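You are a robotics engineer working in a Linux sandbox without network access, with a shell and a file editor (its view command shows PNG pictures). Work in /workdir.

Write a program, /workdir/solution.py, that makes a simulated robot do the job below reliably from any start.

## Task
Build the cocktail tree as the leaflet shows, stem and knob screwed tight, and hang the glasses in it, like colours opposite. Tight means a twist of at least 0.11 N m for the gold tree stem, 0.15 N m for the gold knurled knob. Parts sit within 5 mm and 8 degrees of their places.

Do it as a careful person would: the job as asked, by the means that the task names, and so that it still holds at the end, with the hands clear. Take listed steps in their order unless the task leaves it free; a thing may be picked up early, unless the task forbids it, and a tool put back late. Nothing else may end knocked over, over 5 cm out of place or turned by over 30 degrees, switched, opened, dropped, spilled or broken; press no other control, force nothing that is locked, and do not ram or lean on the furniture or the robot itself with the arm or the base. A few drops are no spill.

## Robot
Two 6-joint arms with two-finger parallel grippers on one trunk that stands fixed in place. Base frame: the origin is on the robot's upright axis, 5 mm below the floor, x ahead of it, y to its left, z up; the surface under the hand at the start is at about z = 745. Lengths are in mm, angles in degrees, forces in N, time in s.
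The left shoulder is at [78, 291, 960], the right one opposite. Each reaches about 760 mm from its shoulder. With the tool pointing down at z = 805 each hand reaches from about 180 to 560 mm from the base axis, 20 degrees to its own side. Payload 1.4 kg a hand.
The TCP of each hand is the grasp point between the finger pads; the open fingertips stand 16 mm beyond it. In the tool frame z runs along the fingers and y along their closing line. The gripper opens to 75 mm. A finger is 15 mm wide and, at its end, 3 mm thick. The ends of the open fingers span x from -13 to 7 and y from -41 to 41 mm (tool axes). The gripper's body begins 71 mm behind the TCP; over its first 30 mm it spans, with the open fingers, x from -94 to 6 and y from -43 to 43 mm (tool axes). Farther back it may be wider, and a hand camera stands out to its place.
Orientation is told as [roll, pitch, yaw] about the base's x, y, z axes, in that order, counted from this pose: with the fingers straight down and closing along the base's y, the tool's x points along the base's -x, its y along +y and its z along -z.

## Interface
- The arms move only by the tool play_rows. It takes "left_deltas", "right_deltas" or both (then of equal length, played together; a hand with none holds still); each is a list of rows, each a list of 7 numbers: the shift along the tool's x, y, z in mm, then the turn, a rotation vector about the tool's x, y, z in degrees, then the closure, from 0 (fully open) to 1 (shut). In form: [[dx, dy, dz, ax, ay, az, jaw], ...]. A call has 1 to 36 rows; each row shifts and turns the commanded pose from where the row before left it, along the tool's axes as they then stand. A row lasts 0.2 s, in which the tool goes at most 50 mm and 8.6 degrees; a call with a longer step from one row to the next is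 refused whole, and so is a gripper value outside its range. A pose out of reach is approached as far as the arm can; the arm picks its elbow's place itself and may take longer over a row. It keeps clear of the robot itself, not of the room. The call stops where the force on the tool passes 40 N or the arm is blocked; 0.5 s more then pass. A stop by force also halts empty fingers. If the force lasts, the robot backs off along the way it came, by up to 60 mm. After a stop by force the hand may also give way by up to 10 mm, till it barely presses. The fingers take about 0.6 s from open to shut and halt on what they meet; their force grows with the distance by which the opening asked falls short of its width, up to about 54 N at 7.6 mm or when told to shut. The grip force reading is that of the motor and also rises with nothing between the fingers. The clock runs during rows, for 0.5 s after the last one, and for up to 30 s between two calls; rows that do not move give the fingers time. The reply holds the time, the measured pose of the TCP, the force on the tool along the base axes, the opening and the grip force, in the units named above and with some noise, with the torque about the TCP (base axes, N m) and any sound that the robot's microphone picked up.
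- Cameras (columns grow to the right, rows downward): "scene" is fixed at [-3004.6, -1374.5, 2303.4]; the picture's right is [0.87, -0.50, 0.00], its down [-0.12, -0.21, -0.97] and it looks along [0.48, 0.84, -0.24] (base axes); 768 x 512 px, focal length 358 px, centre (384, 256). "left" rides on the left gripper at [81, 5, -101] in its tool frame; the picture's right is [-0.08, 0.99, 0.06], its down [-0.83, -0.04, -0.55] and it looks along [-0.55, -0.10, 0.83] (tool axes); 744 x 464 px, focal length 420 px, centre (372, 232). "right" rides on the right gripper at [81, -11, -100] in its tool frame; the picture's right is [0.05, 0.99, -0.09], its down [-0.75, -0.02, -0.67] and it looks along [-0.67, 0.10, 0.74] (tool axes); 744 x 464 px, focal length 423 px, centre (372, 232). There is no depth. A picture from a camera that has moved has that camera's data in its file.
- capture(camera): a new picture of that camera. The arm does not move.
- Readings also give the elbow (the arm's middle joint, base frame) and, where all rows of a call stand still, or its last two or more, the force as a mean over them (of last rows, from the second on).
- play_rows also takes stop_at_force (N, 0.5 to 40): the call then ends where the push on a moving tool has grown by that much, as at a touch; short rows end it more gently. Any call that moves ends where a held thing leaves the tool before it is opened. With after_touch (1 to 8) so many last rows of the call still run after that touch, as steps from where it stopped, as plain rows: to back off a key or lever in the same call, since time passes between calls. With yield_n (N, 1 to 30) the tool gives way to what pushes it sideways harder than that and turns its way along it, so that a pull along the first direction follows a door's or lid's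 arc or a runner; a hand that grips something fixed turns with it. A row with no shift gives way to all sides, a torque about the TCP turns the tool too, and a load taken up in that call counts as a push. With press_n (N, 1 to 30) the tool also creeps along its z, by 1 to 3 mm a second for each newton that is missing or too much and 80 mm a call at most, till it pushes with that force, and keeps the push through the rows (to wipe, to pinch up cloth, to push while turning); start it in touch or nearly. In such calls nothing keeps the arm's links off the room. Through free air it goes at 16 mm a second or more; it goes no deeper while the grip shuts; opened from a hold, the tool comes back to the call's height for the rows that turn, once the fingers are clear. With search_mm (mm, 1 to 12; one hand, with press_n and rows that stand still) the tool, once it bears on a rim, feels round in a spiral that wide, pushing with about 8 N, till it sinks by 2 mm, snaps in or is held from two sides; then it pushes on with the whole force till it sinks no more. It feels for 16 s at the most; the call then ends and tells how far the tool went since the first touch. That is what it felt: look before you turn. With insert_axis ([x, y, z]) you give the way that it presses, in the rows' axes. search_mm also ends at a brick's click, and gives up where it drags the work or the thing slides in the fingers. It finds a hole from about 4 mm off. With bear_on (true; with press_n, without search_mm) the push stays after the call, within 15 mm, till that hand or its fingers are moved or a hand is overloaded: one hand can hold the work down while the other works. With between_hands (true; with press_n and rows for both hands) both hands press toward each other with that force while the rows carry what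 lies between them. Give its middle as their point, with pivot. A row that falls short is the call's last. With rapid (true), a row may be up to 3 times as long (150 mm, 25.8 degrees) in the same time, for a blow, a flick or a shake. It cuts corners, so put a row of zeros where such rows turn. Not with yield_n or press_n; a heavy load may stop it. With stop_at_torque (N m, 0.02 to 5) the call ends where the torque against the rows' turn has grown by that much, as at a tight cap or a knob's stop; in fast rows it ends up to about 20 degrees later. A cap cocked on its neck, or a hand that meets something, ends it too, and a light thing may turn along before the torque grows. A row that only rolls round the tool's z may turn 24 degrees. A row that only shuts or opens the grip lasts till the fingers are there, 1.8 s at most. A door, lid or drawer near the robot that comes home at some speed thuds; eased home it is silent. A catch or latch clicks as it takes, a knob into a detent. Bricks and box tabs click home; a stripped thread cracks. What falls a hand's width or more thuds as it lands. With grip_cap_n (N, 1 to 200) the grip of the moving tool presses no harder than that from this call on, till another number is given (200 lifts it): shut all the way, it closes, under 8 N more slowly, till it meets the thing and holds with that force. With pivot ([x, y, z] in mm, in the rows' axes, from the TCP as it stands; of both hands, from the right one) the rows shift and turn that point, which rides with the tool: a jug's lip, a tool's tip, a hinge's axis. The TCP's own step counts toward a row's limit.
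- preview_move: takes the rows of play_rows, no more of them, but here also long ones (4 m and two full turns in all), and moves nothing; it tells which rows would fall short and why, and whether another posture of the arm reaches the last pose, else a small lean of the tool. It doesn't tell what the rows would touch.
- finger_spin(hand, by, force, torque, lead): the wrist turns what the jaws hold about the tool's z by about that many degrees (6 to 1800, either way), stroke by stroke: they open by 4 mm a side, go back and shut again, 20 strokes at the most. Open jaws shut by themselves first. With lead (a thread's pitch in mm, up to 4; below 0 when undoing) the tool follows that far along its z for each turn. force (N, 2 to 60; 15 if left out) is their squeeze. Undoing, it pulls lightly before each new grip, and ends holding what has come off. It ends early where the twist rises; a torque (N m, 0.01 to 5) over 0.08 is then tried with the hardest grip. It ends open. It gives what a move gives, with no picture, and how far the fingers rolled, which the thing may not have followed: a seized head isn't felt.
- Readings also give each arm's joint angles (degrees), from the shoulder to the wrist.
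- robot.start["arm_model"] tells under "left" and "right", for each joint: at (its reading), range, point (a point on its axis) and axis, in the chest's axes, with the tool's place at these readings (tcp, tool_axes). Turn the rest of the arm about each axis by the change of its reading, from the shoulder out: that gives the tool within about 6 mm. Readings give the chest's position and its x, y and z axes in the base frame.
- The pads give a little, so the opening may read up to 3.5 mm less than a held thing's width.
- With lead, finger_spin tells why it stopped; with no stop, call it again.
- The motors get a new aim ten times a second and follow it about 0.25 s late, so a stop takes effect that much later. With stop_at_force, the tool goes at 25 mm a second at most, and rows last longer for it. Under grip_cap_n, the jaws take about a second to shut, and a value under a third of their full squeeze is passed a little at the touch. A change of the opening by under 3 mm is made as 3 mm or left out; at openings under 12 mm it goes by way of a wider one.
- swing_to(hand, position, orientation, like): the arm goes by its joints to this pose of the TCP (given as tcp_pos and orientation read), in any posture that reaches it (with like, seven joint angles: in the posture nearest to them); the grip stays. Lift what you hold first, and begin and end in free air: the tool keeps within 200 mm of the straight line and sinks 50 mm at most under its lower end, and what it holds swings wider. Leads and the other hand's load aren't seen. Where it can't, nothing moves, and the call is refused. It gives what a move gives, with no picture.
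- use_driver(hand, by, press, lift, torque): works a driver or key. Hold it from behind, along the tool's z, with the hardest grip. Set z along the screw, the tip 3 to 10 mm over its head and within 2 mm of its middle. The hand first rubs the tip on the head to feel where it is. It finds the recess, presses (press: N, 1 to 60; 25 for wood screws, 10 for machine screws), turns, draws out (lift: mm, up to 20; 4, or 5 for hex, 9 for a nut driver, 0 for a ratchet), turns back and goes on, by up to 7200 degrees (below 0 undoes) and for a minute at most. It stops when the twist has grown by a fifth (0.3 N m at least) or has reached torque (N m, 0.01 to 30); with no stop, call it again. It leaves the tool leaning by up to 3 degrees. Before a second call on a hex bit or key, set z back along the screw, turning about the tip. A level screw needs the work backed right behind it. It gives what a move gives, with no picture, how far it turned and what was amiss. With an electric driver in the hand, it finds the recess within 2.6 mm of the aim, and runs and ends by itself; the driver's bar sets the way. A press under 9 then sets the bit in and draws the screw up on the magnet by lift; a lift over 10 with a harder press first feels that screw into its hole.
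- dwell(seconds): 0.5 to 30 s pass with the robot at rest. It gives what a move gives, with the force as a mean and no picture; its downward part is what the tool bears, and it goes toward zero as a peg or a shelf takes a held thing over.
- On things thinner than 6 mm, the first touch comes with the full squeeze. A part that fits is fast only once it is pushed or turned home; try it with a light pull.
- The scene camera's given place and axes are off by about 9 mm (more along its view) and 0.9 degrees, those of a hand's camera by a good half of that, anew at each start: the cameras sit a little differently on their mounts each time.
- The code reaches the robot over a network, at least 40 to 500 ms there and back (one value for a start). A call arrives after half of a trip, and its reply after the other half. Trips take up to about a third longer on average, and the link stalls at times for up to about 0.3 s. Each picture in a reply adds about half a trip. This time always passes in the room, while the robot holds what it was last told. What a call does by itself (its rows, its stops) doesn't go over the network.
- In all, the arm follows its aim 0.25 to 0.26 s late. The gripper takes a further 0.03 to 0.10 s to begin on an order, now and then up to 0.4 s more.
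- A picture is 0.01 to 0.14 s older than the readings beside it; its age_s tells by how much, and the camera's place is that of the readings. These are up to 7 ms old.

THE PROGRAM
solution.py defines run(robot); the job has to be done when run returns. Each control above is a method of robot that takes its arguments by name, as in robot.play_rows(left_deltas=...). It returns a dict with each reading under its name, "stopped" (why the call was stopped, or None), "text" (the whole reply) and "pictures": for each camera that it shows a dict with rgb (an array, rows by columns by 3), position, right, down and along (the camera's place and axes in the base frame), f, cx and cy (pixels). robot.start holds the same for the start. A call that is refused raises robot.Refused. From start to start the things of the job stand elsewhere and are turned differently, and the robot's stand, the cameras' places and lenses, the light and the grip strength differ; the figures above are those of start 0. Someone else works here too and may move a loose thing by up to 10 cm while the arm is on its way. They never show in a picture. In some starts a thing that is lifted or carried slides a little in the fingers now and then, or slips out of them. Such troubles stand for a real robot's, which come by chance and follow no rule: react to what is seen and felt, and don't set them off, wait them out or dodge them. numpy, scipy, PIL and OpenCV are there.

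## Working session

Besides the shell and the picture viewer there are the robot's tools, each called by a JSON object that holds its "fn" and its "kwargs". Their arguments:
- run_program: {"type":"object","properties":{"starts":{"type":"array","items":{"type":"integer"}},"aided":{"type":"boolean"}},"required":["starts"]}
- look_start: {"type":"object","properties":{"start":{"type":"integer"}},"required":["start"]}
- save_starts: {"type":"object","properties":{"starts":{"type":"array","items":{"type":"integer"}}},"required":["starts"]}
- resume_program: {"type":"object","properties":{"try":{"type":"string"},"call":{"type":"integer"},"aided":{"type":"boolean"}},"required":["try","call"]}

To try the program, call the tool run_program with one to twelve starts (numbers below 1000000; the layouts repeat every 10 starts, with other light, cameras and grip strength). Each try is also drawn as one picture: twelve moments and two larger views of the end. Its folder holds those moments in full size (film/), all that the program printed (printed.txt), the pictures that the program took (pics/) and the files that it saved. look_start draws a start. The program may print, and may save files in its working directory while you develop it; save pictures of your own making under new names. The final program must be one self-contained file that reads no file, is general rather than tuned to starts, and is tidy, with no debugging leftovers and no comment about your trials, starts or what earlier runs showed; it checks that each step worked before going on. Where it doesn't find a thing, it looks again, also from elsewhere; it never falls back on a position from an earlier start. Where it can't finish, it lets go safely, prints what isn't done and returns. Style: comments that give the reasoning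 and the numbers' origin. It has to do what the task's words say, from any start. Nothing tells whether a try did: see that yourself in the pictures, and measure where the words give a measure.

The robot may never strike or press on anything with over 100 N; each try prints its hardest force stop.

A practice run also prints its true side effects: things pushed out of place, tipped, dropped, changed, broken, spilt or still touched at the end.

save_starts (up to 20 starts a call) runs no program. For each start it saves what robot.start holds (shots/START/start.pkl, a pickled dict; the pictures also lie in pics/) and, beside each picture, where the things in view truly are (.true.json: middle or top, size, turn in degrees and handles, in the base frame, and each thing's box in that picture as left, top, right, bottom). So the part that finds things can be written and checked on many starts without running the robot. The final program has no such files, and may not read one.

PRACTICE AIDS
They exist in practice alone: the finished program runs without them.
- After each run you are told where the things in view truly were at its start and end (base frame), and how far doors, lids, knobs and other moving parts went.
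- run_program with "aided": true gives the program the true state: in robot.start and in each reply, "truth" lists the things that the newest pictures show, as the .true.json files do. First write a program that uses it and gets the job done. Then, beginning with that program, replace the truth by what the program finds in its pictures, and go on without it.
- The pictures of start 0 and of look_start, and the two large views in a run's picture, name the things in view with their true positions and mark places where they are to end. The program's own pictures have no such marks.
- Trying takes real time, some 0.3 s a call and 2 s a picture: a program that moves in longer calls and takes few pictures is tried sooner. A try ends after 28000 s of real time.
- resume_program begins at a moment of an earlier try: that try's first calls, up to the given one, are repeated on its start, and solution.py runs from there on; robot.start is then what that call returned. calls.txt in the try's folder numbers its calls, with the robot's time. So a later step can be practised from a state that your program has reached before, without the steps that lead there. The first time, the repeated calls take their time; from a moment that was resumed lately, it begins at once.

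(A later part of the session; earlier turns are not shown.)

```bash
cd /workdir/src; cat h_plan.py
```

```text
# ======================================================================================================
# Grasps
# ======================================================================================================

BACK_OFF, LIFT = 38.0, 30.0  # far enough for the fingertips to clear a part, and for a peg to clear its hole
SPIN_PINCH = np.array([-1, 0, 5.0])  # the point between the pads, in the tool frame, that holds a screw's head
FINGER_ROOM = 7.0  # each finger passes the part at this distance


class Grasps:
    """The ways to hold a kind of part: tool poses in its frame, for each way and each of its symmetries."""

    def __init__(self, kind, symmetries, force):
        self.kind, self.symmetries, self.force, self.ways = kind, np.array(symmetries), force, []

    def add(self, point, closing, width, pitches, depths, cost, role="", start=-Z):
        """Pinches `point` along `closing`, `depths` beyond the TCP, with the tool pitched from `start`."""
        for pitch, depth in itertools.product(pitches, depths):
            approach = rot(pitch * closing) @ unit(start - closing * (closing @ start))
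            R = np.c_[np.cross(closing, approach), closing, approach]
            tool = pose(R, point - R @ [-1, 0, depth])
            # The blades widen behind the pads and must not meet a thicker piece of the part first.
            points = apply(inv(tool), np.vstack([self.kind.shape.points, self.kind.skin]))
            if hand_shape(width + 1).distance((points[:, None] + box((-3, 3), [0], [-3])).reshape(-1, 3)).min() > 0:
                self.ways.append((tool, width, cost + 0.01 * max(depth, 0) ** 2, role))  # the tips hold less surely
        return self.gather()

    def gather(self):
        tools, self.width, self.cost, self.role = map(np.array, zip(*self.ways))
        self.tools = self.symmetries @ tools[:, None]
        return self

    def askew(self):
        """The same ways with the hand turned by up to 28 degrees; the closing fingers turn the part square."""
        grasps, tools, turns = copy.copy(self), self.tools, np.vstack([circle(8) * 14, circle(12) * 28])
        if self.kind is STEM:  # its pin may also be taken with one finger beneath it, which leaves little play
            tools, turns = tools[:, ::6], np.vstack([turns, circle(16) * 22])
        elif self.kind.shape.is_round:
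            tools = tools[:, ::12]  # those that close level
        elif self.kind is HUB:
            turns = turns[:8]  # turned farther, it would not pass between the fingers
        skews = np.array([pose(p=8 * Z) @ pose(rot([a, 0, b])) @ pose(p=-8 * Z) for a, b, _ in turns])
        grasps.tools = (tools[:, :, None] @ skews).reshape(len(tools), -1, 4, 4)
        grasps.width = self.width + np.where(self.role == "end on", 0, 10)
        return grasps

    def with_actual(self, thing, others=True):
        """These ways and, last, the one in which the thing is seen to sit in the hand."""
        grasps = Grasps(self.kind, self.symmetries, self.force)
        _, width, _, role = self.ways[thing.way]
        if role == "spin" and thing.local[2, 2] > -np.cos(12 * DEG):
            role = ""
        grasps.ways = self.ways * others + [(inv(thing.local), width, 0, role)]
        return grasps.gather()


def opening_for(width):
    return min(75, round(width + 2 * FINGER_ROOM))


def make_grasps():
    """Roles: "seat" may put the part in its place, "spin" holds it along its axis, "rake" lengthens the hand."""
    turns = [pose(rot(a * Z)) for a in range(0, 360, 15)]
    all_round, slanted = range(0, 360, 15), [s * a for s in (-1, 1) for a in (30, 36, 42, 46, 50, 55, 60, 65)]
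    across = [s * a for s in (-1, 1) for a in (70, 80, 90, 100, 110, 120, 128, 135, 139)]
    glass = Grasps(PINK_GLASS, turns, 12).add(Z * 55, Y, 56, range(-70, 71, 10), [0], 0, "seat")
    glass.add(Z * 65, Y, 56, (-71, -67, -63), [8], 1, "seat")  # these reach farthest
    glass.add(Z * 50, Y, 56, [s * a for s in (-1, 1) for a in (85, 100, 115, 130)], [0], 0.5)
    hub = Grasps(HUB, turns[::6] + [turn @ pose(rot(180 * X), Z * HUB_HEIGHT) for turn in turns[::6]], 25)
    hub.add(Z * HUB_HEIGHT / 2, Y, 56, range(-90, 90, 9), [3, 6, 9], 0, "seat")
    for side in (-1, 1):
        hub.add(Z * HUB_HEIGHT / 2 + [16 * side, 0, 5], -side * Y, 56, (-52, -47, -40), [9], 1, "seat")
    stem = Grasps(STEM, turns, 200).add(Z * 58, Y, 22.2, slanted + across, [0, 4, 8], 0)  # at its centre of mass
    stem.add(Z * 139, Y, 10, [0], [5, 11], 4, "end on")  # by its pin, if no more of it can be reached
    knob = Grasps(KNOB, turns, 30).add(Z * 29, Y, 22.2, slanted + across, [4, 7.5, 10], 0)
    for side in (-1, 1):
        knob.add(Z * 22.5, side * Z, 45, [0], [7, 10], 1.5, start=X)  # end to end
    for pitch in (-6, -3, 0, 3, 6):
        stem.add(Z * 119, Y, 36, [pitch], [5], abs(pitch) / 3, "spin")
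        knob.add(Z * 28, Y, 22.2, [pitch], [5], abs(pitch) / 3, "spin")
    branch = Grasps(BRANCH, [np.eye(4)], 200)
    for side in (-1, 1):
        for x, cost in ((1, 1.5), (14, 0.4), (26, 0), (40, 0.5)):
            branch.add(np.array([x, 0, 7]), side * Y, 11, all_round, [2, 6, 10.5], cost, "seat")
            branch.add(np.array([x, 0, 8]), side * Y, 11, [-side * 14 - a for a in (50, 53, 56)], [10.5], cost, "seat")
        branch.add(np.array([14, 0, 3.5]), side * Y, 11, (0, 20, 35, 43, -20, -35, -43), [11], 1, start=Z)  # on its back
        for x in (25, 42):
            branch.add(np.array([x, 0, 7]), side * Z, 14, all_round, [6, 10], 0.5, start=Y)
        for a in (35, 50, 70, 90, 110, 130, 145):  # across the ring, closing level as the branch lies on the table
            closing = side * unit(np.cross(rot(a * Z) @ Y, BRANCH.rests[0][0][2]))
            branch.add(RING_MIDDLE - 4 * Z, closing, 53.2, range(0, 360, 10), [9], 1.2)
        for out in circle(8)[[0, 1, 2, 6, 7]]:  # by the ring's wall; a flat finger in its curve needs 10 mm
            branch.add(RING_MIDDLE - 4 * Z + 22 * out, side * out, 10, all_round, [11], 2.5)
    branch.add(np.array([1, 0, 8]), Y, 11, (-64, -67, -70), [9], 2, "rake")
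    foot = Grasps(FOOT, turns, 200).add(Z * 36, Y, 8, [-60, -57, -54, *range(-50, 51, 10)], [10, 12], 0)
    return {PINK_GLASS: glass, PURPLE_GLASS: glass, HUB: hub, STEM: stem, KNOB: knob, BRANCH: branch, FOOT: foot}


GRASPS = make_grasps()


def squared_up(kind, T):
    """A round part's pose with its y axis level, so that one of its grasps closes level too."""
    if kind.shape.is_round and abs(T[2, 2]) < 0.9:
        return pose(frame(T[:3, 2], Z), T[:3, 3])
    return T


def backed_off(tools, by=BACK_OFF):
    return tools @ pose(p=-by * Z)


def awkwardness(tools, joints):
    """Prefers joints away from their ends, fingers that close level and a tool that points down."""
    return 3 * reach_cost(joints) + 2 * tools[..., 2, 1] ** 2 + 0.6 * (1 + tools[..., 2, 2])


def grasp_costs(obstacles, grasps, T, allowed=True):
    """Cost of each (way, symmetry) of taking a part at T, or of leaving it there; inf where that cannot be done."""
    arm, tools = obstacles.arm, T @ grasps.tools
    cost = np.full(tools.shape[:2], np.inf)
    index = np.nonzero(np.reshape(allowed, (-1, 1)) & above_table(tools, grasps, obstacles.height))
    tools, way = tools[index], index[0]
    joints = arm.joints_for(np.stack([tools, backed_off(tools, 0.6 * BACK_OFF), pose(p=0.6 * LIFT * Z) @ tools]))
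    found = awkwardness(tools, joints).mean(0) + obstacles.stigma(tools)
    for width in set(grasps.width[way]):
        some = np.isfinite(found) & (grasps.width[way] == width)
        if some.any():
            wide, narrow = hand_spheres(opening_for(width)), hand_spheres(round(width))
            gap = np.min([obstacles.of_hand(tools[some], np.vstack([wide, narrow[:24], wide[::3] - [0, 0, 25, 0]])),
                          obstacles.of_hand(pose(p=LIFT * Z) @ tools[some], wide[-39:]),
                          *(obstacles.of_links(Posture(arm, q[some])) for q in joints)], axis=0)
            found[some] += np.where(gap < 1, np.inf, 2 / np.maximum(gap, 1))
    cost[index] = found
    return cost


def taking(obstacles, kind, T, allowed=True):
    """The grasps by which a part at T is taken, and their costs: square ones if any will do."""
    grasps = GRASPS[kind]
    costs = grasp_costs(obstacles, grasps, T, allowed)
    stands = kind.shape.is_round and T[2, 2] > 0.9
    if costs.min() > 6 and not stands:
        askew = grasp_costs(obstacles, grasps.askew, T, allowed) + 4
        if askew.min() < costs.min():
            return grasps.askew, askew
    return grasps, costs


def above_table(tools, grasps, height):
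    """A quick first test of grasps: the hand's outermost corners keep off the table."""
    corners = np.array([[6, 0, 16], [-6, 0, 16], [-20, 0, 0], [-100, 25, -55], [104, 0, -96]])
    lowest = tools[..., 2, 3] + (tools[..., 2, :3:2] @ corners[:, ::2].T - abs(tools[..., 2, 1:2]) * (
        corners[:, 1] + np.minimum(grasps.width / 2 + FINGER_ROOM, 37.5)[:, None, None])).min(-1)
    return (lowest > height) & (tools[..., 2, 2] < -0.1)


# ======================================================================================================
# Getting a part into the right hand the right way round, if need be by way of the table
# ======================================================================================================

MOVE_COST = 6.0  # each further pick and put is worth this much awkwardness


class Stop:
    """A pose in which a part is let go, and the one in which it then comes to rest."""

    def __init__(self, release, rest=None):
        self.release, self.rest = release, release if rest is None else rest
        self.cost, self.suits = 0.0, lambda rest: True


def room_around(world, points, leave_out=()):
    """Distance on the table from each point to the nearest thing, reserved place or table edge."""
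    room = np.minimum(world.table_margin(points) - 15, points[:, 0] - 180)
    for thing in world.things:
        if thing not in leave_out:
            room = np.minimum(room, cKDTree(apply(thing.T, thing.kind.bulk[::3])[:, :2]).query(points[:, :2])[0])
    for centre, radius in world.reserved:
        room = np.minimum(room, norm(points[:, :2] - centre[:2], axis=1) - radius)
    return room


def table_stops(world, thing):
    """Free places within easy reach, with the poses in which the part may be left there."""
    kind, grid = thing.kind, box(range(220, 700, 20), range(-760, 761, 20), [world.height])
    room = room_around(world, grid, [thing])
    for other in world.loose(*PARTS):  # a hand that reaches far lies low, and needs the table free before the part
        base = world.nearest_arm(other.middle).base
        if other is not thing and norm((other.middle - base)[:2]) > 620:
            room = np.minimum(room, norm((grid - other.middle - 120 * unit(base - other.middle))[:, :2], axis=1) - 30)
    far = np.min([norm((grid - arm.base)[:, :2], axis=1) for arm in world.arms], axis=0)
    merit, spots = np.where((room > 40) & (far < 640), np.minimum(room, 100) - abs(far - 380) / 5, -np.inf), []
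    while len(spots) < 16 and np.isfinite(merit.max()):
        spots.append(grid[merit.argmax()])
        merit[norm(grid - spots[-1], axis=1) < 110] = -np.inf
    R, height = kind.rests[0]
    manners = [(R, R, height)]
    if kind in (STEM, KNOB):
        manners.append((kind.rests[1][0], *kind.rests[1]))
    if kind is BRANCH:  # let go when rolled by 35 degrees it sinks onto peg and ring; it would balance at 60
        manners += [(rot(9 * Y) @ rot(roll * X), R, height) for roll in (-35, 35) if thing.T[2, 2] < 0.9]
        if thing.T[2, 2] < -0.3:  # from its back it goes end over end onto its ring, and tips onto its peg
            manners += [(rot(66 * Y), R, height)]
    R = squared_up(kind, thing.T)[:3, :3]
    if thing.parent is world.table and all(angle_between(R[2], resting[2]) > 20 for _, resting, _ in manners):
        manners.append((R, R, -(kind.shape.points @ R[2]).min()))  # just as it lies now
    stops = []
    for spot, (released, resting, height) in itertools.product(spots, manners):
        period = 1 if kind.shape.is_round and resting[2, 2] > 0.99 else kind.period
        lowest = kind.shape.points[(kind.shape.points @ released[2]).argmin()]  # it tips over this point
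        release = pose(released, resting @ lowest * [1, 1, 0] - released @ lowest)
        for yaw in range(0, period, 15 if kind is HUB else 30):
            turn = pose(rot(yaw * Z), spot) @ pose(p=-(resting @ kind.shape.middle) * [1, 1, 0])
            stops.append(Stop(turn @ release, turn @ pose(resting, Z * height)))
    skins = carried(np.array([stop.rest for stop in stops]), kind.skin)
    room = room_around(world, skins.reshape(-1, 3), [thing]).reshape(len(stops), -1).min(1)
    return [stop for stop, free in zip(stops, room) if free > 18]


class Leg:
    """One pick and put: by which arm, where to, and what each way of holding costs from then on."""

    def __init__(self, arm, stop, onward):
        self.arm, self.stop, self.onward = arm, stop, onward


def plan_leg(world, thing, goals, arms, role):
    """The first leg of the cheapest chain of picks and puts that ends with one of the arms at one of the goals."""
    obstacles = [Obstacles(world, arm, [thing], other_arm=False) for arm in world.arms]
    grasps, holder = GRASPS[thing.kind], thing.parent if thing.parent in world.arms else None
    if holder:
        grasps = grasps.with_actual(thing)
    finishing = [(arm in arms) & ((grasps.role == role) | (not role)) for arm in world.arms]
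    stops, exact = [Stop(squared_up(thing.kind, thing.T))] + goals, set()
    costs = np.full((2, 2, len(stops), len(grasps.cost)), np.inf)  # by taking or putting, arm, stop and way

    def work_out(putting, a, j):
        allowed = finishing[a] if 0 < j <= len(goals) else True
        if j == 0:
            costs[0, a, 0] = taking(obstacles[a], thing.kind, stops[0].rest)[1].min(1)
        else:
            T = stops[j].release if putting else stops[j].rest
            allowed = allowed & stops[j].suits(stops[j].rest)
            costs[putting, a, j] = grasp_costs(obstacles[a], grasps, T, allowed).min(1) + stops[j].cost
        exact.add((putting, a, j))

    def guess(T, allowed=(True, True)):
        tools = T @ grasps.tools
        cost, index = np.full((2, *tools.shape[:2]), np.inf), above_table(tools, grasps, world.height + 1)
        for a, arm in enumerate(world.arms):
            if norm((T[:3, 3] - arm.base)[:2]) < 780:
                cost[a][index] = 1.5 + awkwardness(tools[index], arm.joints(tools[index]))
        return [np.where(may, c.min(1), np.inf) for may, c in zip(allowed, cost)]

    def search():
        """Value iteration on guessed costs, which are worked out properly along the best chain only."""
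        for _ in range(150):
            left = np.where([0 < j <= len(goals) for j in range(len(stops))], 0, np.inf)
            for _ in range(4):
                onward = (costs[1] + left[:, None]).min(1) + grasps.cost + MOVE_COST
                left = np.minimum(left, (costs[0] + onward[:, None]).min((0, 2)))
            if np.isinf(left[0]):
                break
            chain, j = [], 0
            while left[j] > 0:
                a, way = np.unravel_index((costs[0, :, j] + onward).argmin(), onward.shape)
                chain.append((0, a, j))
                j = int((costs[1, a, :, way] + left).argmin())
                chain.append((1, a, j))
            if exact.issuperset(chain):
                _, a, j = chain[1]
                return left[0], Leg(world.arms[a], stops[j], (costs[1, a, j] + grasps.cost)[:, None])
            for link in set(chain) - exact:
                work_out(*link)
        return np.inf, None

    for a, arm in enumerate(world.arms):
        if holder:
            costs[0, a, 0, -1] = 0 if arm is holder else np.inf
            exact.add((0, a, 0))
        else:
            work_out(0, a, 0)
    if np.isinf(costs[0, :, 0]).all() or not goals:
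        return None
    costs[1, :, 1:] = np.stack([np.add(guess(goal.release, finishing), goal.cost) for goal in goals], axis=1)
    total, leg = search()
    if total > 2 * MOVE_COST + 3:
        between = table_stops(world, thing)
        stops += between
        for stop in between:
            take = guess(stop.rest)
            both = [take, take if abs(stop.release - stop.rest)[:3, :3].max() < 0.01 else guess(stop.release)]
            costs = np.concatenate([costs, np.array(both)[:, :, None]], axis=2)
        total, leg = search()
    return leg


# ======================================================================================================
# Pushing a part that lies too far away for a grasp
# ======================================================================================================

Push = collections.namedtuple("Push", "cost arm tool way")
PUSH_LENGTHS = np.arange(0, 81, 10)
RAKE = inv(GRASPS[BRANCH].tools[GRASPS[BRANCH].role == "rake"][-2, 0])  # a branch held by its peg end
SHUT_FINGERS = np.array([(x, side * (1 + thick), z) for a, b in zip(FINGER, FINGER[1:]) for side in (-1, 1)
                         for z, back, thick in np.linspace(a, b, 7) for x in np.arange(FINGER_FRONT, back, -4)])


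def plan_push(world, arm, thing, rake=None, leave_out=()):
    """The best way to set the shut fingertips, or a rake's ring, behind some bump of a thing and to push it through
    its middle, toward this arm or sideways toward the other. None if there is none."""
    points, tip, spheres = SHUT_FINGERS, 16 * Z, hand_spheres(2)
    if rake is not None:
        points, tip = apply(rake, BRANCH.bulk[::3]), apply(rake, RING_MIDDLE + [16, 0, -4])
        spheres = np.vstack([hand_spheres(11), np.pad(apply(rake, BRANCH.skin), ((0, 0), (0, 1)))])
    obstacles, body = Obstacles(world, arm, [thing, *leave_out], other_arm=False), apply(thing.T, thing.kind.bulk)
    middle = np.array([*body[:, :2].mean(0), world.height])
    if norm((body - arm.base)[:, :2], axis=1).min() > 780 + tip[2]:
        return None
    top = np.full((200, 200), 3.0)  # heights, in cells of 2 mm round the thing's middle

    def cells(offsets):
        return tuple(np.moveaxis(np.clip(offsets[..., :2] / 2 + 100.5, 0, 199).astype(int), -1, 0))

    np.maximum.at(top, cells(body - middle), body[:, 2] - world.height + 1)
    top = ndimage.grey_closing(top, 3)
    asides = np.repeat(range(-36, 37, 12) if thing.kind is STEM else (0,), 36)  # it rolls wherever its flank is pushed
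    ways = np.resize(circle(36), (len(asides), 3))
    shifts = ways[:, None] * PUSH_LENGTHS[:, None]
    gains = np.min([norm(middle + shifts - a.base, axis=-1) for a in world.arms], axis=0)
    gains = (gains[:, :1] - gains) * ((asides == 0) | (abs(ways @ thing.T[:3, 2]) < 0.3))[:, None]
    asides, ways, shifts, gains = (array[gains[:, -1] > 8] for array in (asides, ways, shifts, gains))
    others = [t for t in world.things if t not in (thing, arm.held, *leave_out)]
    gaps = obstacles.gaps(apply(thing.T, thing.kind.skin) + 4 * Z + shifts.reshape(-1, 1, 3), 0)[:, :len(others)]
    to_parts, to_fixed = (np.where([(t in world.loose(*PARTS)) == light for t in others], gaps, 30).min(1).reshape(
        gains.shape) for light in (True, False))
    free = (to_fixed > 2) | (PUSH_LENGTHS == 0)
    crowding = np.interp(np.minimum.accumulate(to_parts, axis=1), (-10, 2, 30), (8, 4, 0))  # they would be shoved too
    # Either side of each line runs another one, since the hold has to bear an aim that is a little off.
    lines = (frame(Z, ways) @ box(range(-110, 60, 2), (0, -4, 4), [0]).T).transpose(0, 2, 1)
    lines = (lines + (np.cross(Z, ways) * asides[:, None])[:, None]).reshape(len(ways), -1, 3, 3)
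    best, inward = None, frame(Z, arm.base - middle)
    # Rolled by a quarter turn the camera is beside the hand, so that it can lie flat and reach far.
    for lean, roll in itertools.product((30, 40, 48, *range(54, 79, 3)), (-90, 0, 90)):
        R = inward @ rot(lean * Y) @ DOWN @ rot(roll * Z) @ swing(tip + [TOOL_ASIDE, 0, TOOL_LENGTH], Z)
        offsets = (points - tip) @ R.T
        rests = (top[cells(lines[..., None, :] + offsets)] - offsets[:, 2]).max(-1)
        ahead = np.lib.stride_tricks.sliding_window_view(np.pad(rests, ((0, 0), (0, 10), (0, 0)), "edge"), 11, axis=1)
        climbs, bumps = (ahead.max(-1) - rests).min(-1), (ahead > rests[..., None] + 2.5).argmax(-1)
        roomy = ndimage.minimum_filter1d(climbs, 7, axis=1) > 2.5  # it would come down clear even if 6 mm off
        holds = np.minimum(ndimage.minimum_filter1d(climbs, 3, axis=1), 8) + 3 * roomy
        follows = np.interp(np.ptp(bumps, axis=-1), (2, 5), (1, 0.35))  # a face that is met at a slant slides by
        if rake is not None:  # the smooth ring rides over a low bump
            follows *= np.interp(climbs, (4, 16), (0.3, 1))
        else:  # on a flat top the fingertips hold by friction
            holds[(rests.min(-1) > 12) & (ndimage.morphological_gradient(rests, (1, 9, 5))[..., 0] < 1.5)] = 2.6
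        if thing.kind in GLASSES:  # pushed higher up, it would tip over
            holds[~roomy | (rests[..., 0] > rests.min() + 3)] = 0
        j, i = np.nonzero(holds > 2.5)
        tools = poses(R, middle + lines[j, i, 0] + rests[j, i, :1] * Z - R @ tip)
        course = poses(np.eye(3), shifts[j]) @ tools[:, None]
        joints = arm.joints_for(course)
        fine = np.cumprod(np.isfinite(reach_cost(joints)) & free[j], axis=1) > 0
        if fine[:, 3].any():
            fine[fine] = np.minimum(obstacles.of_hand(course[fine], spheres),
                                    obstacles.of_links(Posture(arm, joints[fine]))) > 1
            end = np.cumprod(fine, axis=1).sum(1) - 1
            costs = reach_cost(joints[:, 0]) + obstacles.stigma(tools) + norm(lines[j, i, 0], axis=-1) / 30
            costs += crowding[j, end] - holds[j, i] / 4 - follows[j, i] * gains[j, end] / 8
            costs[(end < 3) | (gains[j, end] < 8)] = np.inf
            k = costs.argmin()
            if costs[k] < (best.cost if best else np.inf):
                best = Push(costs[k], arm, tools[k], shifts[j[k], end[k]])
    return best
```

```bash
cd /workdir/src; cat i_handling.py
```

```text
# ======================================================================================================
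# Looking, picking and putting down
# ======================================================================================================

PARKED = np.array([-15, -25, 100, 65, 90, 0.0])  # the hand high over its own side


class Handler(Rig):
    def __init__(self, robot):
        super().__init__(robot)
        self.attempted, self.lost_at = None, None

    def park(self, arm, away_from=(0, 0, 0)):
        """Takes the hand out of the way, and farther outward if the other one has to work close by."""
        joints = PARKED - [45 * (norm(Posture(arm, PARKED).tool[:3, 3] - away_from) < 230), 0, 0, 0, 0, 0]
        off = arm.joints(arm.read) - joints
        if not (off[0] < 5 and norm(off[1:]) < 8):
            self.travel(arm, joints)
            self.anchor(arm)

    def go(self, arm, T):
        """Travels to the true pose T, with the other arm out of the way."""
        self.park(self.other(arm), T[:3, 3])
        self.travel(arm, arm.joints_for(T))

    def viewpoint(self, arm, marks, distances, elevations, subjects, shunned):
        """The best (cost, joints) from which the arm's camera sees the marks, away from the shunned eye points."""
        # The clear part of the picture lies between its top edge, 29 degrees from its middle, and the fingertips.
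        slant = (angle_between(arm.camera.local[:3, 2], Z) - 29 + 36) / 2
        sight, tools, costs = rot(-slant * Y) @ Z, [], []
        for azimuth, (i, distance), (k, elevation) in itertools.product(
                range(-170, 180, 10), enumerate(distances), enumerate(elevations)):
            R = rot(azimuth * Z) @ rot((elevation + slant - 90) * Y) @ DOWN
            tools.append(pose(R, marks.mean(0) - R @ (distance * sight + arm.camera.local[:3, 3])))
            costs.append(0.7 * (i + k))
        joints, eyes = arm.joints_for(np.array(tools)), carried(np.array(tools), arm.camera.local[None, :3, 3])[:, 0]
        costs += 2 * reach_cost(joints) + np.nan_to_num(norm((joints - arm.joints(arm.read)) * LEVER, axis=1)) / 900
        for eye in shunned:
            costs += 4 * np.clip(1 - norm(eyes - eye, axis=1) / 150, 0, 1)
        obstacles, best = Obstacles(self.world, arm, other_arm=self.other(arm).held is not None), (np.inf, None)
        screens = [(shape, inv(T)) for shape, T, _ in obstacles.bodies if all(norm(T - t.T) > 0 for t in subjects)]
        order = np.argsort(costs)[:np.isfinite(costs).sum()]
        for batch in np.array_split(order, len(order) // 30 + 1):
            batch = batch[costs[batch] < best[0]]
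            for index in batch[obstacles.of_postures(joints[batch], 75) > TRAVEL_MARGIN + 2] if len(batch) else ():
                hidden = np.any([shape.entry(apply(T, eyes[index]), apply(T, marks)) < 1 for shape, T in screens], axis=0)
                best = min(best, (costs[index] + 8 * hidden.mean(), joints[index]), key=lambda entry: entry[0])
        return best

    def inspect(self, marks, distances=(260, 330, 420), elevations=(62, 50, 74, 38, 28), subjects=(), shunned=()):
        """Takes a picture of some points with the empty hand that is best placed for it; returns that arm."""
        choices = [(*self.viewpoint(arm, np.atleast_2d(marks), distances, elevations, subjects, shunned), arm)
                   for arm in self.arms if not arm.held]
        cost, joints, arm = min(choices, key=lambda entry: entry[0])
        if np.isinf(cost):
            return None
        if not self.other(arm).held:
            self.park(self.other(arm), Posture(arm, joints).tool[:3, 3])
        arm.jaw = 0.0  # what matters then shows between the fingers
        self.travel(arm, joints)
        self.look(arm)
        return arm

    def look_anew(self, thing, **view):
        self.inspect(apply(thing.T, thing.kind.skin), subjects=[thing], shunned=thing.tried_from[-4:], **view)

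    def survey(self, kinds, near):
        """Looks over the table, from ever new places, until all things of the kinds are found."""
        world = self.world
        places = [(x, side * y) for x, y in ((360, 260), (330, 40), (380, 520), (560, 330), (560, 80), (220, 130),
                                             (560, 600), (720, 180), (720, 450), (230, 420), (330, 720))
                  for side in (1, -1)]
        if near is not None:
            places = [near[:2], near[:2] - [70, 0]] + sorted(places, key=lambda place: norm(place - near[:2]))
        checked = []
        for place in places:
            for _ in range(4):
                unsure = [t for t in world.things if t.kind in world.lacking() and t.parent is world.table
                          and (not t.confirmed or t.misses) and checked.count(t) < 3]
                if unsure and world.pictures > 5:
                    checked.append(min(unsure, key=lambda t: norm(t.middle[:2])))
                    self.look_anew(checked[-1])
            if not set(kinds) & set(world.lacking()) and world.pictures > 5:
                break
            self.inspect(np.array([*place, world.height]), distances=(360, 300, 440))

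    def hover(self, arm, T, up=0.0, back=0.0):
        """T raised or backed off as asked. Where the arm has no room for that, it leans outward or goes less far."""
        outward = np.cross(unit((T[:3, 3] - arm.base) * [1, 1, 0]), Z)
        options = np.array([nudged(backed_off(T, share * back), np.r_[share * up * Z, lean * outward])
                            for share, lean in itertools.product((1, 0.8, 0.6, 0.4), (0, 3, 6, 10))])
        joints = arm.joints_for(options)
        fine = np.isfinite(reach_cost(joints))
        if not fine.any():
            raise Trouble(f"the {arm.name} arm has no room to approach")
        gaps = Obstacles(self.world, arm, other_arm=False).of_postures(joints[fine])
        return options[fine][np.argmax(gaps > min(0, gaps.max() - 3))]

    def approach(self, arm, thing, onward):
        """Sets the open fingers round a thing in the best of the ways with a finite onward cost; returns that way."""
        for _ in range(3):
            thing.local = squared_up(thing.kind, thing.local)
            obstacles = Obstacles(self.world, arm, [thing], other_arm=False)
            grasps, costs = taking(obstacles, thing.kind, thing.T, np.isfinite(onward).any(1))
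            costs = costs + onward
            way, symmetry = np.unravel_index(costs.argmin(), costs.shape)
            if np.isinf(costs[way, symmetry]):
                raise Trouble(f"the {thing.kind.name} cannot be taken as planned")
            planned = self.attempted = thing.T @ grasps.tools[way, symmetry]
            arm.jaw = 1 - max(opening_for(grasps.width[way]), 45) / 75
            self.go(arm, self.hover(arm, planned, back=BACK_OFF + 12))
            self.look(arm)  # someone may have moved it meanwhile
            if thing.seen_in != self.world.pictures:
                self.freely(arm, self.line(arm, self.hover(arm, arm.T, up=25, back=40), 25))
                self.look(arm)
            if thing.seen_in != self.world.pictures:
                thing.misses, self.lost_at = max(1, thing.misses), thing.middle
                raise Trouble(f"the {thing.kind.name} is not where it was")
            tool = thing.T @ grasps.tools[way, symmetry]
            if norm(step_between(planned, tool)) < 9:
                arm.jaw = 1 - opening_for(grasps.width[way]) / 75
                self.move(arm, self.hover(arm, tool, back=22), within=2.5)
                self.move(arm, tool, 8, within=1.3)
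                return way
        raise Trouble(f"the {thing.kind.name} does not stay put")

    def pick(self, arm, thing, onward):
        grasps = GRASPS[thing.kind]
        thing.way = self.approach(arm, thing, onward)
        width, local = grasps.width[thing.way], inv(arm.T) @ thing.T
        self.shut(arm, grasps.force)
        if not width - 5 < arm.opening < width + 5:  # the pads give by up to 3.5 mm
            self.withdraw(arm, width)
            raise Trouble(f"the fingers did not close properly on the {thing.kind.name}")
        # The closing fingers centre the thing and turn it square to them; the rest of its pose stays as it was.
        meant = min((inv(tool) for tool in grasps.tools[thing.way]), key=lambda T: norm(step_between(T, local)))
        off = local @ inv(meant)
        local = pose(rot(rotvec(off) * Y), off[:3, 3] * [1, 0, 1]) @ meant
        arm.held = thing
        self.world.attach(thing, arm, local, about_pads(local, (1.5, 0.6, 1.5), (1.5, 4, 1.5)))
        self.move(arm, self.hover(arm, arm.T, up=LIFT), 8)
        self.check_hold(arm)

    def lost_load(self, arm):
        """Whether the fingers have shut on nothing where a thing was; it then has to be found again."""
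        thing = arm.held
        if thing is None or arm.opening > GRASPS[thing.kind].width[thing.way] / 2 - 2:
            return False
        arm.held, self.lost_at = None, arm.T[:3, 3]
        self.world.forget(thing)
        return True

    def check_hold(self, arm, watcher=None):
        """Makes sure that the hand still has its load, and sees how it sits."""
        thing = arm.held
        if self.lost_load(arm):
            raise Trouble(f"the {thing.kind.name} slipped out of the fingers")
        self.world.loosen(thing, about_pads(thing.local, (0.5, 0.15, 0.5), (0.3, 1.2, 0.3)))
        self.look(arm)
        if watcher:
            self.look(watcher)

    def tool_for(self, arm, T):
        """The best tool pose that has the load at T, or None."""
        grasps = GRASPS[arm.held.kind].with_actual(arm.held, others=False)
        costs = grasp_costs(Obstacles(self.world, arm, other_arm=False, slack=2), grasps, T)[0]
        return T @ grasps.tools[0, costs.argmin()] if np.isfinite(costs.min()) else None

    @staticmethod
    def aligned(arm, tool, T):
        """The tool pose near the given one that has the load, as it now sits in the hand, at T."""
        load = tool @ arm.held.local
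        if arm.held.kind.shape.is_round:
            T = pose(swing(load[:3, 2], T[:3, 2]) @ load[:3, :3], T[:3, 3])
        else:
            T = min(T @ GRASPS[arm.held.kind].symmetries, key=lambda option: norm(step_between(option, load)[3:]))
        return T @ inv(arm.held.local)

    def withdraw(self, arm, width):
        self.open(arm, opening_for(max(width, arm.opening)))
        self.move(arm, self.hover(arm, arm.T, back=BACK_OFF), 12)

    def put_down(self, arm, stop, tool):
        world, thing = self.world, arm.held
        release, rest = (inv(world.table.T) @ T for T in (stop.release, stop.rest))
        self.go(arm, self.hover(arm, tool, up=LIFT))
        self.check_hold(arm)
        if room_around(world, apply(stop.rest, thing.kind.skin), [thing]).min() < 6:
            raise Trouble(f"the place for the {thing.kind.name} is no longer free")
        tool = self.aligned(arm, tool, world.table.T @ release)
        self.move(arm, shifted(tool, 6 * Z), 10, within=2)
        self.move(arm, shifted(tool, -4 * Z), 3)  # the soft joints take up what is too much
        if norm(step_between(release, rest)[3:]) > 45:
            self.ease_over(arm, step_between(release, rest)[3:])
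        arm.held = None
        world.attach(thing, world.table, rest, spread((6, 6, 1), (2, 2, 8)))
        self.withdraw(arm, arm.opening)
        self.look(arm)

    def ease_over(self, arm, turn):
        """Follows a load that stands on end as it tips by `turn`. Held lightly, it swivels between the pads."""
        points = apply(arm.held.T, arm.held.kind.shape.points)
        edge, pads = points[points[:, 2].argmin()], arm.T @ pose(p=11 * Z)
        upright = rotvec(swing(pads[:3, 2], -Z))  # the hand rises as its fingertips sink
        self.shut(arm, 8)
        for share in np.linspace(0, 1, 6)[1:]:
            at = edge + rot(share * turn) @ (pads[:3, 3] - edge) - 3 * Z
            self.move(arm, pose(rot(0.7 * share * upright) @ pads[:3, :3], at) @ pose(p=-11 * Z), 6)

    def fetch(self, thing, goals, arms, role):
        """Gets a thing into a hand that can bring it to one of the goals. Returns the arm, the goal and the tool pose."""
        for _ in range(6):
            stops = goals()
            leg = plan_leg(self.world, thing, stops, arms, role)
            if leg is None:
                raise NoWay(thing)
            if not leg.arm.held:
                self.pick(leg.arm, thing, leg.onward)
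            tool = self.attempted = self.tool_for(leg.arm, leg.stop.release)
            if tool is not None:
                if leg.stop in stops:
                    return leg.arm, leg.stop, tool
                self.put_down(leg.arm, leg.stop, tool)
        raise Trouble(f"the {thing.kind.name} would not come right in the hand")

    def lay_down(self, arm):
        """Puts the load on a free place within easy reach as it hangs in the fingers, and lets it settle as it will."""
        world, thing = self.world, arm.held
        grid = box(range(220, 640, 30), range(-720, 721, 30), [world.height])
        room = np.minimum(room_around(world, grid, [thing]), thing.kind.shape.radius + 30)
        cost = norm(grid - thing.middle, axis=1) + 2 * abs(norm((grid - arm.base)[:, :2], axis=1) - 420) - 10 * room
        for spot, yaw in itertools.product(grid[np.argsort(cost)[:80]], (0, 45, -45, 90, -90)):
            R = rot(yaw * Z) @ thing.T[:3, :3]
            stop = Stop(pose(R, spot - [*(R @ thing.kind.shape.middle)[:2], (thing.kind.shape.points @ R[2]).min()]))
            tool = self.attempted = self.tool_for(arm, stop.release)
            if tool is not None:
                return self.put_down(arm, stop, tool)
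        raise Trouble(f"there is no place to put the {thing.kind.name} down")

    def push(self, arm, thing):
        """Pushes a thing nearer with the fingertips or the branch that they hold."""
        for above in (False, True):  # the push is planned once more when the hand is above the thing
            if arm.held:
                self.check_hold(arm)
            elif above:
                self.look(arm)
            push = plan_push(self.world, arm, thing, arm.held.local if arm.held else None)
            if thing.misses or not push:
                raise Trouble(f"the {thing.kind.name} cannot be pushed as planned")
            tall = apply(thing.T, thing.kind.skin)[:, 2].max() - self.world.height
            arm.jaw, self.attempted = 1.0 if arm.held else 0.98 if above else 0.4, push.tool
            self.go(arm, self.hover(arm, push.tool, up=tall + (8 if above else 22)))
        self.move(arm, shifted(push.tool, (tall + 4 if thing.kind in GLASSES else 14) * Z), 8, within=2)
        self.move(arm, push.tool, 4, within=3)
        self.freely(arm, [shifted(arm.aim, push.way * k / 19 - 2 * Z) for k in range(20)])  # bearing on with 1 or 2 N
        self.relax(arm)
        before = self.world.remoteness(thing)
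        self.world.shove(thing, (arm.T[:3, 3] - push.tool[:3, 3]) * [0.8, 0.8, 0], 15)
        self.move(arm, shifted(arm.T, 3 * Z - 14 * unit(push.way)), 5)  # out from under a glass's bowl
        self.move(arm, self.hover(arm, arm.T, up=70), 10)
        self.look(arm)
        if thing.misses:
            self.look_anew(thing)
        if self.world.remoteness(thing) > before - 4:
            self.world.unlucky.append(push.tool)

    def rake_in(self, arm, thing):
        """Takes a branch by its peg end, and pushes with its ring until the fingertips would do for the thing."""
        def bother(branch):
            obstacles = Obstacles(self.world, arm, [branch], other_arm=False)
            costs = grasp_costs(obstacles, GRASPS[BRANCH], branch.T).min(1) + MOVE_COST * (GRASPS[BRANCH].role != "rake")
            return min(costs.min(), 2 * MOVE_COST) + self.world.remoteness(branch) / 300

        ahead = Stop(pose(BRANCH.rests[0][0], arm.base + [480, 0, -50]))
        self.fetch(min(set(self.world.loose(BRANCH)) - {thing}, key=bother), lambda: [ahead], [arm], "rake")
        before = np.inf
        while 740 < self.world.remoteness(thing) < before - 12:
            before = self.world.remoteness(thing)
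            self.push(arm, thing)
```

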